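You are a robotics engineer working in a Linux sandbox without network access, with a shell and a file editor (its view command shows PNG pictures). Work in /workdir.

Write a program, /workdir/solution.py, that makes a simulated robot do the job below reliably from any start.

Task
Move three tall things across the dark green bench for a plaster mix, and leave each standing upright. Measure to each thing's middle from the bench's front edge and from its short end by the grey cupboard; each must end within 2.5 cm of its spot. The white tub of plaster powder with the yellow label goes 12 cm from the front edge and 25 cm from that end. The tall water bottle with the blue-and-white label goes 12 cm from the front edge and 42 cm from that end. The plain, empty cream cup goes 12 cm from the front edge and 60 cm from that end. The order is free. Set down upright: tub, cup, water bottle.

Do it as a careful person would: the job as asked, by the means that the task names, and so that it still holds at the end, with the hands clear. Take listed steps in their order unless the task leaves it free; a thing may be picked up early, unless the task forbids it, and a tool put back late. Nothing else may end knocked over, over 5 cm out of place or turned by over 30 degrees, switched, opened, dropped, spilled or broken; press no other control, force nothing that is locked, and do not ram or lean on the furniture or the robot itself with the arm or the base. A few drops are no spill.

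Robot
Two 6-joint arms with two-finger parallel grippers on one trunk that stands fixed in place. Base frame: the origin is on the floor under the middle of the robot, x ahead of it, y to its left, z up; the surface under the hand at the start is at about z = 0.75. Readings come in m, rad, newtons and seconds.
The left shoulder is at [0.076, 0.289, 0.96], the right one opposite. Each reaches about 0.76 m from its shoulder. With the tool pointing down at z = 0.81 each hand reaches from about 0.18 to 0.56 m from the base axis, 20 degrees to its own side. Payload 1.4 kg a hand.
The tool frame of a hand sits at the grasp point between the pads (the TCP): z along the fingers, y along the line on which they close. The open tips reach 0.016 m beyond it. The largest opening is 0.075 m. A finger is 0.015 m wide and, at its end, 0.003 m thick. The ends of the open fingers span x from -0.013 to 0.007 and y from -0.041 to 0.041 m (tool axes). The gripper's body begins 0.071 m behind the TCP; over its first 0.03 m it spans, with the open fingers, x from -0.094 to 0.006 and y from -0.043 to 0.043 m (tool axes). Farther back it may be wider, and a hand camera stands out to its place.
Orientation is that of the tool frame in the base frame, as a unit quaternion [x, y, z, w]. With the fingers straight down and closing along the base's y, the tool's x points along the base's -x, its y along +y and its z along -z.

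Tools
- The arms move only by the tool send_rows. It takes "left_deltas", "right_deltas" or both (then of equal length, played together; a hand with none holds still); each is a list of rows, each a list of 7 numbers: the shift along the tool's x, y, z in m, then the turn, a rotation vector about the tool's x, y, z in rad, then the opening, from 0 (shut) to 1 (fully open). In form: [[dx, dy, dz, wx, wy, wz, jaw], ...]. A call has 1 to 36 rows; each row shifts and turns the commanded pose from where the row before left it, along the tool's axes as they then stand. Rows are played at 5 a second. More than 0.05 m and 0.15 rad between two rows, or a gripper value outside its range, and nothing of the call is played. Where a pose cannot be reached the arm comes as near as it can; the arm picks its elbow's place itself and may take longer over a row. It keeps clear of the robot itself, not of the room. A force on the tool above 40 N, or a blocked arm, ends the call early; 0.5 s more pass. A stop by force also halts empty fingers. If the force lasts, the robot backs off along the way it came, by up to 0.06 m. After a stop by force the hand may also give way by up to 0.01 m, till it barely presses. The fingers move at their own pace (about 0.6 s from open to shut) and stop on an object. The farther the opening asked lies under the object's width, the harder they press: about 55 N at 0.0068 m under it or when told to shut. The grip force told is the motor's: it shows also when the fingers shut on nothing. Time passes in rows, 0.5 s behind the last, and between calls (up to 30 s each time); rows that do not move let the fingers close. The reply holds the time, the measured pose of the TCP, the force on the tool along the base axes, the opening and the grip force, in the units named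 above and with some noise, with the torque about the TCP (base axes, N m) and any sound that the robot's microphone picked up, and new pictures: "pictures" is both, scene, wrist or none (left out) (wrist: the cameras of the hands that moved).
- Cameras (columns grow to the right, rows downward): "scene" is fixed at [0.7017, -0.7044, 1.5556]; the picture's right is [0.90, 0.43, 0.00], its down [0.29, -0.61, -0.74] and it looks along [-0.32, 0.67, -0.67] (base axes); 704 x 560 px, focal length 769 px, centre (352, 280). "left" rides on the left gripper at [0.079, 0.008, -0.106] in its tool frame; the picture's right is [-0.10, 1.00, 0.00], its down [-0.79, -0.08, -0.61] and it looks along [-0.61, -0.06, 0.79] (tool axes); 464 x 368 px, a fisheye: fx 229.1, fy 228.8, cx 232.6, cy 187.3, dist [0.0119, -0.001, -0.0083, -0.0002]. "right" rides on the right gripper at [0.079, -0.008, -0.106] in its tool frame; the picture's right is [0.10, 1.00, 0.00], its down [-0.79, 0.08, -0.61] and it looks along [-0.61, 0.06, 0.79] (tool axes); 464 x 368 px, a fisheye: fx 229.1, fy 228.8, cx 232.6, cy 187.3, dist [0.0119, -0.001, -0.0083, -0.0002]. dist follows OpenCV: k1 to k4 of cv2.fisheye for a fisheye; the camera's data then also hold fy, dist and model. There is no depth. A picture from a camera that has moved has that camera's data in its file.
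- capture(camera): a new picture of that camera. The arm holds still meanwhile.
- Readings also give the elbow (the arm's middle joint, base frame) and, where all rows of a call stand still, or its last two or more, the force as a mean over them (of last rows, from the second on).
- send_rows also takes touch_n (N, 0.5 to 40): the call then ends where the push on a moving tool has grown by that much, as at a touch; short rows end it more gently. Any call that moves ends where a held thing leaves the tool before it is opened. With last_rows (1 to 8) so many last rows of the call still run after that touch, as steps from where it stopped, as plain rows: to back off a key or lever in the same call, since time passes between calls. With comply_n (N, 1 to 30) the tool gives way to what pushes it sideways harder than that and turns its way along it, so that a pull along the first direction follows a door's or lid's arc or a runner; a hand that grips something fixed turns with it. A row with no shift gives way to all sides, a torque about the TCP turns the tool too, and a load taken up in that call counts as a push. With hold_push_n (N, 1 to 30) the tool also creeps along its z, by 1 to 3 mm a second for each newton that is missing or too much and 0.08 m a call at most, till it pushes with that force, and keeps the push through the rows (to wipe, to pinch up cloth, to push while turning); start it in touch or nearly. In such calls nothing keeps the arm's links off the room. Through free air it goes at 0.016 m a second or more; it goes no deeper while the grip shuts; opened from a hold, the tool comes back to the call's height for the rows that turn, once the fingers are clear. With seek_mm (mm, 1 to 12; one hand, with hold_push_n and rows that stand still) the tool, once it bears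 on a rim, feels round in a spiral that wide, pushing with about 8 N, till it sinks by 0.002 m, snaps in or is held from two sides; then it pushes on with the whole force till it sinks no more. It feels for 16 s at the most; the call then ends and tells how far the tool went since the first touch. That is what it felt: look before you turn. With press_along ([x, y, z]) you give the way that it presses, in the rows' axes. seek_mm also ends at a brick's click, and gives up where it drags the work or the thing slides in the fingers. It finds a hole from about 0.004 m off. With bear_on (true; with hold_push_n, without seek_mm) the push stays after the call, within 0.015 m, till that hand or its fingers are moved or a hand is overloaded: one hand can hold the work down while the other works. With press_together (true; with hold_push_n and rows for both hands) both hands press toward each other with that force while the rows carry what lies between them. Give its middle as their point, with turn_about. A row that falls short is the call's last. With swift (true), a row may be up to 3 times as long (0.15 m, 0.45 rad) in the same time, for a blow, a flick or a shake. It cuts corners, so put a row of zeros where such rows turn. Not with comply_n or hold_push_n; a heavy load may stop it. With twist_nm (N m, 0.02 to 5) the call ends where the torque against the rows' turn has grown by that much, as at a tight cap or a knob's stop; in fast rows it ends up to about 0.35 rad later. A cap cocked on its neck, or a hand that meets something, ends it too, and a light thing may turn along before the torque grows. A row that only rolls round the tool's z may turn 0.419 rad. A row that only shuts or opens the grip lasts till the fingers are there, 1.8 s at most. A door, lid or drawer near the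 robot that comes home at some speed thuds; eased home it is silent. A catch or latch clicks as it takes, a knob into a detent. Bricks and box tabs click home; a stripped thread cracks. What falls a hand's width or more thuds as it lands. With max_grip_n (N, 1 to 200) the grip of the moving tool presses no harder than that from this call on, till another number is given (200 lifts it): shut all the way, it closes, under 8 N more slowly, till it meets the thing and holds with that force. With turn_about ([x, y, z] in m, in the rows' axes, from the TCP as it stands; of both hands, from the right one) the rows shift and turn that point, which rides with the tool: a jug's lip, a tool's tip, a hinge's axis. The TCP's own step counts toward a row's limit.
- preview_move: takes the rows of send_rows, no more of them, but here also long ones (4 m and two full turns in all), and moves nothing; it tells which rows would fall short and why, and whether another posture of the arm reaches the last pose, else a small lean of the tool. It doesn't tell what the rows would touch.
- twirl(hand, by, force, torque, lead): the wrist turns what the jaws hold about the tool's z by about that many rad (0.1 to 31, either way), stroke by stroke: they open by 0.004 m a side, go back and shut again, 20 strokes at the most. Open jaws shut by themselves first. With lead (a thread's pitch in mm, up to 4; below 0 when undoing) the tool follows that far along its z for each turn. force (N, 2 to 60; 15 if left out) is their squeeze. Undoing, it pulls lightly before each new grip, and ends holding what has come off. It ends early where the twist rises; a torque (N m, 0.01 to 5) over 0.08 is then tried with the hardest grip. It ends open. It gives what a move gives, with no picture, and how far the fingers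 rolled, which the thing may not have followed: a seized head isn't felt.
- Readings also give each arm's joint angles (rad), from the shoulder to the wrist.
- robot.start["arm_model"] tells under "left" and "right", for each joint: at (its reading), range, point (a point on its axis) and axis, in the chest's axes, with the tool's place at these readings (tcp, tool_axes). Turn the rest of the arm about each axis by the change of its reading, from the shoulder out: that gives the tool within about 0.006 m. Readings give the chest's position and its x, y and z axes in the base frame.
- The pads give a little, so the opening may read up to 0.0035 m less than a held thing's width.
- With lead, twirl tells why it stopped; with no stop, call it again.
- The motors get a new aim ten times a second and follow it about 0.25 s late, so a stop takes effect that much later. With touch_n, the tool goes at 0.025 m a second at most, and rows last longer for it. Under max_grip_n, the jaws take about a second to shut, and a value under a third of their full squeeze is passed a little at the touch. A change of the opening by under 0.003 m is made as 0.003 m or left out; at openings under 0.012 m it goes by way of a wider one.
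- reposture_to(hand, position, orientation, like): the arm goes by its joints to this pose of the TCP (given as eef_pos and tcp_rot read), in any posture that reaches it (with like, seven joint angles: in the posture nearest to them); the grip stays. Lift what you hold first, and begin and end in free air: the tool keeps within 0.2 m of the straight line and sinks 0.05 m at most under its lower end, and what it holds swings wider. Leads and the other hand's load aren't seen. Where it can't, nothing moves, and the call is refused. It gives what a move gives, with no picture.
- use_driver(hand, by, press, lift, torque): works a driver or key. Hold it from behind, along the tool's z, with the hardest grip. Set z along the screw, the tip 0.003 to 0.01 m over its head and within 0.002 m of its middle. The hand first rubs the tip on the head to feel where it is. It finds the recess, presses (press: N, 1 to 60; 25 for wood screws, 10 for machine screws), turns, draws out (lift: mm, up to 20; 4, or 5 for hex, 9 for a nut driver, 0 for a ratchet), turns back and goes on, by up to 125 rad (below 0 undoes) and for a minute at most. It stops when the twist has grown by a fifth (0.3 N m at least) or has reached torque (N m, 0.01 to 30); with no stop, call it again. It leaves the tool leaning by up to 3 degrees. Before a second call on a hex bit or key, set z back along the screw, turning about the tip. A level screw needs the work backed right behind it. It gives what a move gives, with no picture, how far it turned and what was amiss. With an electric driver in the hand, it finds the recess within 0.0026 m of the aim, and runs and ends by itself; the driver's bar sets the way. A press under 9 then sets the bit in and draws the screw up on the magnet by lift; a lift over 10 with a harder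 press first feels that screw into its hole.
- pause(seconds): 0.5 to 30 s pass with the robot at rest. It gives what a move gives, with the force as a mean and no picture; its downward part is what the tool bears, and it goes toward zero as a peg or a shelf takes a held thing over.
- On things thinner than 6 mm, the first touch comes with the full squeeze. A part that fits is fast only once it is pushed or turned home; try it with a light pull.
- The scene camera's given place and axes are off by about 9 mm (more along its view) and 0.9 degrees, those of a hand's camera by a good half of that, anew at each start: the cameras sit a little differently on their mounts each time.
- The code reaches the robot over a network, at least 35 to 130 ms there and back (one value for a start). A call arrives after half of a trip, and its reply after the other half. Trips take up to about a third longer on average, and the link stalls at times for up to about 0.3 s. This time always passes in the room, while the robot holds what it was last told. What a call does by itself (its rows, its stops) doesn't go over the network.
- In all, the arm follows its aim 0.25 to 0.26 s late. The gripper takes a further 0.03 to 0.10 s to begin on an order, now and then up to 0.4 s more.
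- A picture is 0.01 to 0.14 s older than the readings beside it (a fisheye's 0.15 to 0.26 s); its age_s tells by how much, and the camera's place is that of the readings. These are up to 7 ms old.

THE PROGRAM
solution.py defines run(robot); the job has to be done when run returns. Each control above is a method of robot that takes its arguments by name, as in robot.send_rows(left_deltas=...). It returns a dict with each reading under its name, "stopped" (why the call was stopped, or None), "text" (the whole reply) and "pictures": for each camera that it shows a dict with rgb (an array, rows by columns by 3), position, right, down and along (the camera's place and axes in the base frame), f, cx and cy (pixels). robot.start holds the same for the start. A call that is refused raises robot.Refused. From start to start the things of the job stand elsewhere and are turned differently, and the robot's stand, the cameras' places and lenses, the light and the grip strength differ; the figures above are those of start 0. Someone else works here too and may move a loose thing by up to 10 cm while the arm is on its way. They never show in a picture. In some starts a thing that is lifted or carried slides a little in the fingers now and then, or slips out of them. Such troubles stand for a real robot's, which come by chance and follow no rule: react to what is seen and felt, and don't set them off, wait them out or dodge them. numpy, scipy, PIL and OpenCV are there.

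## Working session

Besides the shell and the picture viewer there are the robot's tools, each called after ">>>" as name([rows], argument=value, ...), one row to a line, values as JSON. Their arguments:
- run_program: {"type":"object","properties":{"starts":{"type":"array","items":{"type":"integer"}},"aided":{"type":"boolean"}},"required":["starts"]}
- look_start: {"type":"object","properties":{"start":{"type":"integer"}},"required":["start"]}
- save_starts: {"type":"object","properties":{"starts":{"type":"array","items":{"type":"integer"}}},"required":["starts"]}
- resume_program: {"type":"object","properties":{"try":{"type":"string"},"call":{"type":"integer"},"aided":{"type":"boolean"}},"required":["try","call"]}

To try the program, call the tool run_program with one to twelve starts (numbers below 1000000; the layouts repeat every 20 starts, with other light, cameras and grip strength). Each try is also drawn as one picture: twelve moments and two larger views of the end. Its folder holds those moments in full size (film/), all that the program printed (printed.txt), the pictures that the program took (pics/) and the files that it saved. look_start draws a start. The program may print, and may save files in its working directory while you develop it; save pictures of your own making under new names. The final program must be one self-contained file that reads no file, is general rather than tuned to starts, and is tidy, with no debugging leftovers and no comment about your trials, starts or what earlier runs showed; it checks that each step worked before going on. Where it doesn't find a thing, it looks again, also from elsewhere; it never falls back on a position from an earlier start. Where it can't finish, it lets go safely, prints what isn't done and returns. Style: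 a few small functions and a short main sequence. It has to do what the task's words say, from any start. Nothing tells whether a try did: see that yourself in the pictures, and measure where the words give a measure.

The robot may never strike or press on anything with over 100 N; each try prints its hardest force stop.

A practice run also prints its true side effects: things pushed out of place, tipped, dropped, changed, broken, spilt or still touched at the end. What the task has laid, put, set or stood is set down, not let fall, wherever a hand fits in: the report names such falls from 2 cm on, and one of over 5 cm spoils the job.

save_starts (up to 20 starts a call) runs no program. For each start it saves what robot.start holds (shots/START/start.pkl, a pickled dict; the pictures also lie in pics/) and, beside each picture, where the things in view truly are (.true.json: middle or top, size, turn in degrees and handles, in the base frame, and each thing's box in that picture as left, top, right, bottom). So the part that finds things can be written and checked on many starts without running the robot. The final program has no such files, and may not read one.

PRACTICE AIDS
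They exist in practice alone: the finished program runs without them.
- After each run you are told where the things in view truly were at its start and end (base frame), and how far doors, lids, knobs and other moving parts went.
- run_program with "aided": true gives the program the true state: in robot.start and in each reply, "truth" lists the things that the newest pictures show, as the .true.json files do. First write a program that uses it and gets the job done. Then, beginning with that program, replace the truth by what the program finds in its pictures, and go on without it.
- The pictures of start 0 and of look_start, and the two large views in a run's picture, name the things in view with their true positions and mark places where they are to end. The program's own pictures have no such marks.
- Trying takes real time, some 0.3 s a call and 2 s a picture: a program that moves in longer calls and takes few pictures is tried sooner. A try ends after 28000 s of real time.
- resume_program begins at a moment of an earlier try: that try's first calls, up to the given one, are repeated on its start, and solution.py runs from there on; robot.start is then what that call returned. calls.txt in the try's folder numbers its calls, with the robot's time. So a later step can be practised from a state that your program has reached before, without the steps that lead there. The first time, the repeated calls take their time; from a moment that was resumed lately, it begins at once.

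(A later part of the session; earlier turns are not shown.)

View /workdir/runs/038_start232/film.png

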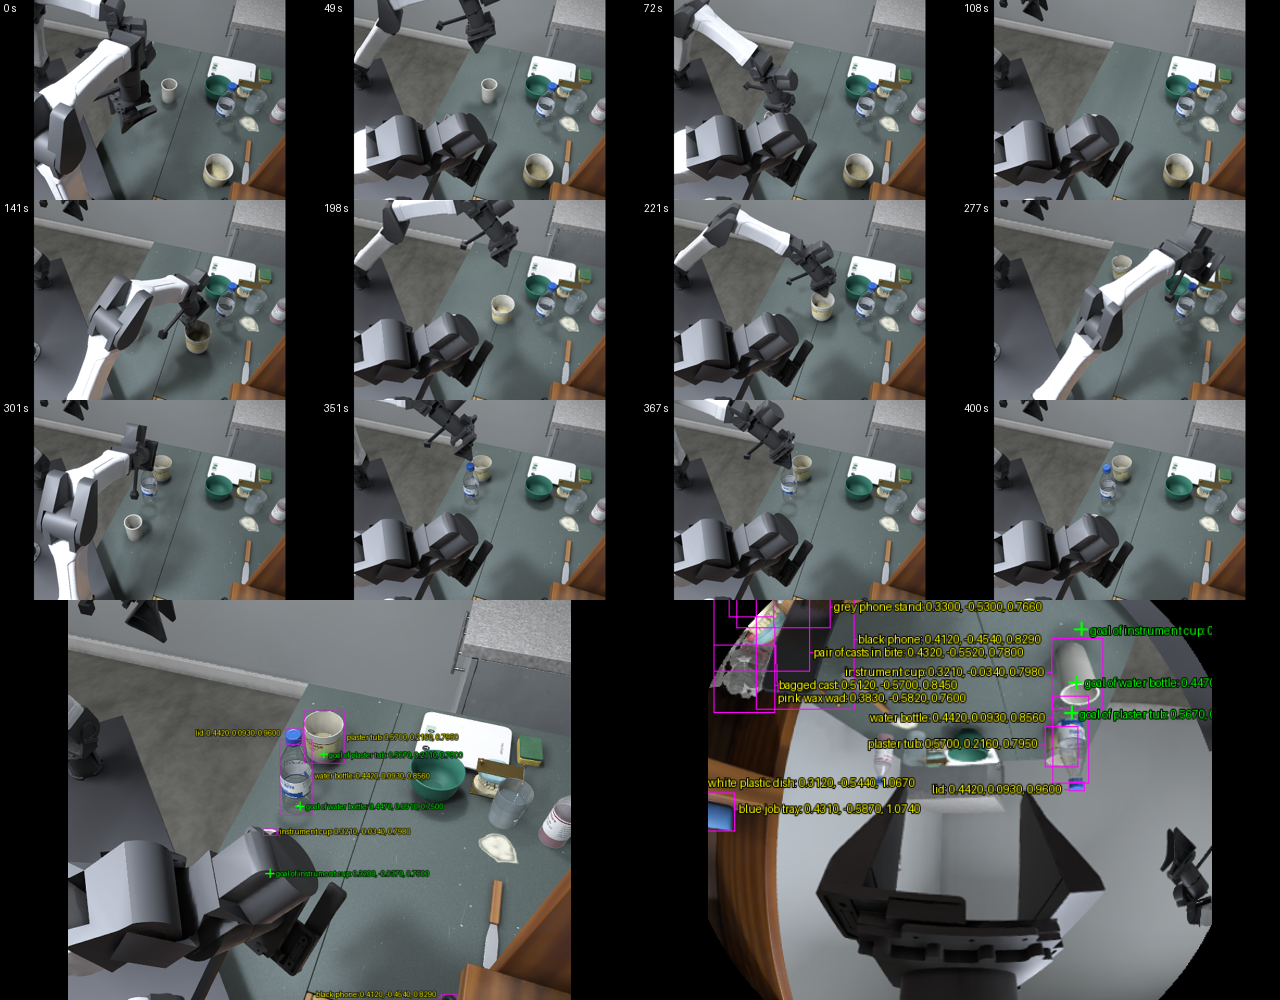

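```bash
cd /workdir && cmp solution.py final_v4.py && echo same; grep -H -E "Starting|Looking|Giving|Not done" runs/03[78]_*/printed.txt | cut -c6-; grep -n "#" solution.py | cut -c1-130
```

```text
same
037_start200/printed.txt:Starting over: the tub has slid in the fingers.
037_start202/printed.txt:Starting over: something on the bench seems to have been moved.
037_start204/printed.txt:Starting over: something on the bench seems to have been moved.
037_start212/printed.txt:Starting over: the cup is not where it was.
038_start213/printed.txt:Starting over: the tub has slid in the fingers.
038_start215/printed.txt:Starting over: something on the bench seems to have been moved.
038_start217/printed.txt:Starting over: the cup is not where it was.
038_start222/printed.txt:Starting over: something on the bench seems to have been moved.
038_start232/printed.txt:Starting over: something on the bench seems to have been moved.
038_start232/printed.txt:Starting over: something on the bench seems to have been moved.
21:# The bench's own axes: x from the cupboard end along the front edge, y from that edge to the back.
24:SEAM = 0.27                     # the joint in the bench top
25:BOARD = np.array([0.8, SEAM])   # the near corner of the flat board before the shelf unit
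26:SHELF = np.array([0.78, 0.41])  # the near corner of the shelf unit
27:CLUTTER_TOP = BENCH_Z + 0.1     # bowl, scale and the like stay under this
28:TRAVEL_Z = BENCH_Z + 0.25       # a hand that keeps above this clears the bottle
30:CLOSE_ENOUGH = 0.016            # leaves room for measuring error within the 0.025 allowed
31:HOVER = 0.07                    # height over the grip from which the hand takes aim
32:REACH = 0.79                    # nothing farther than this from an arm's base can be gripped
33:STRAY = 0.2                     # a thing is sought this far round where it was last known
41:# Where the hands look over the bench from (x, y, z, heading and tilt in degrees). They wait at "rest".
50:# The hand and wrist as balls (x, y, z, radius) in the tool's axes.
58:# The two sides of an open finger as the hand's camera sees them, in the tool's axes.
67:# ---------------------------------------------------------------- geometry
115:# ---------------------------------------------------------------- bodies and their outlines
116:# An outline holds three rows of points: on it, a little further along it, and a little inside it.
165:    spot: tuple         # from the cupboard end, from the front edge
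168:    colour: str         # of the part whose outline is traced
169:    part: tuple         # that part: its lower and upper height, and its radius at each
170:    marks: tuple        # rings of colour that tell it: colour, weight, radius, lower and upper height
171:    grip: tuple         # distance from the axis, height, lean of the wall
172:    jaw: float          # opening before the grip
173:    tilts: tuple        # of the fingers, in degrees from straight down
174:    lift: float         # carrying height
175:    play: tuple         # how far each part of its pose may change in the fingers
221:# ---------------------------------------------------------------- seeing
486:# ---------------------------------------------------------------- moving
578:# ---------------------------------------------------------------- planning
592:        ahead = 0.026 * (self.tilt - 0.52) * abs(self.side)  # puts the pads' middle on the rim
756:# ---------------------------------------------------------------- the job
909:    give = 0.008 * load.grip.tilt * outward / np.linalg.norm(outward)  # of the wrist, as the bench takes the weight
```

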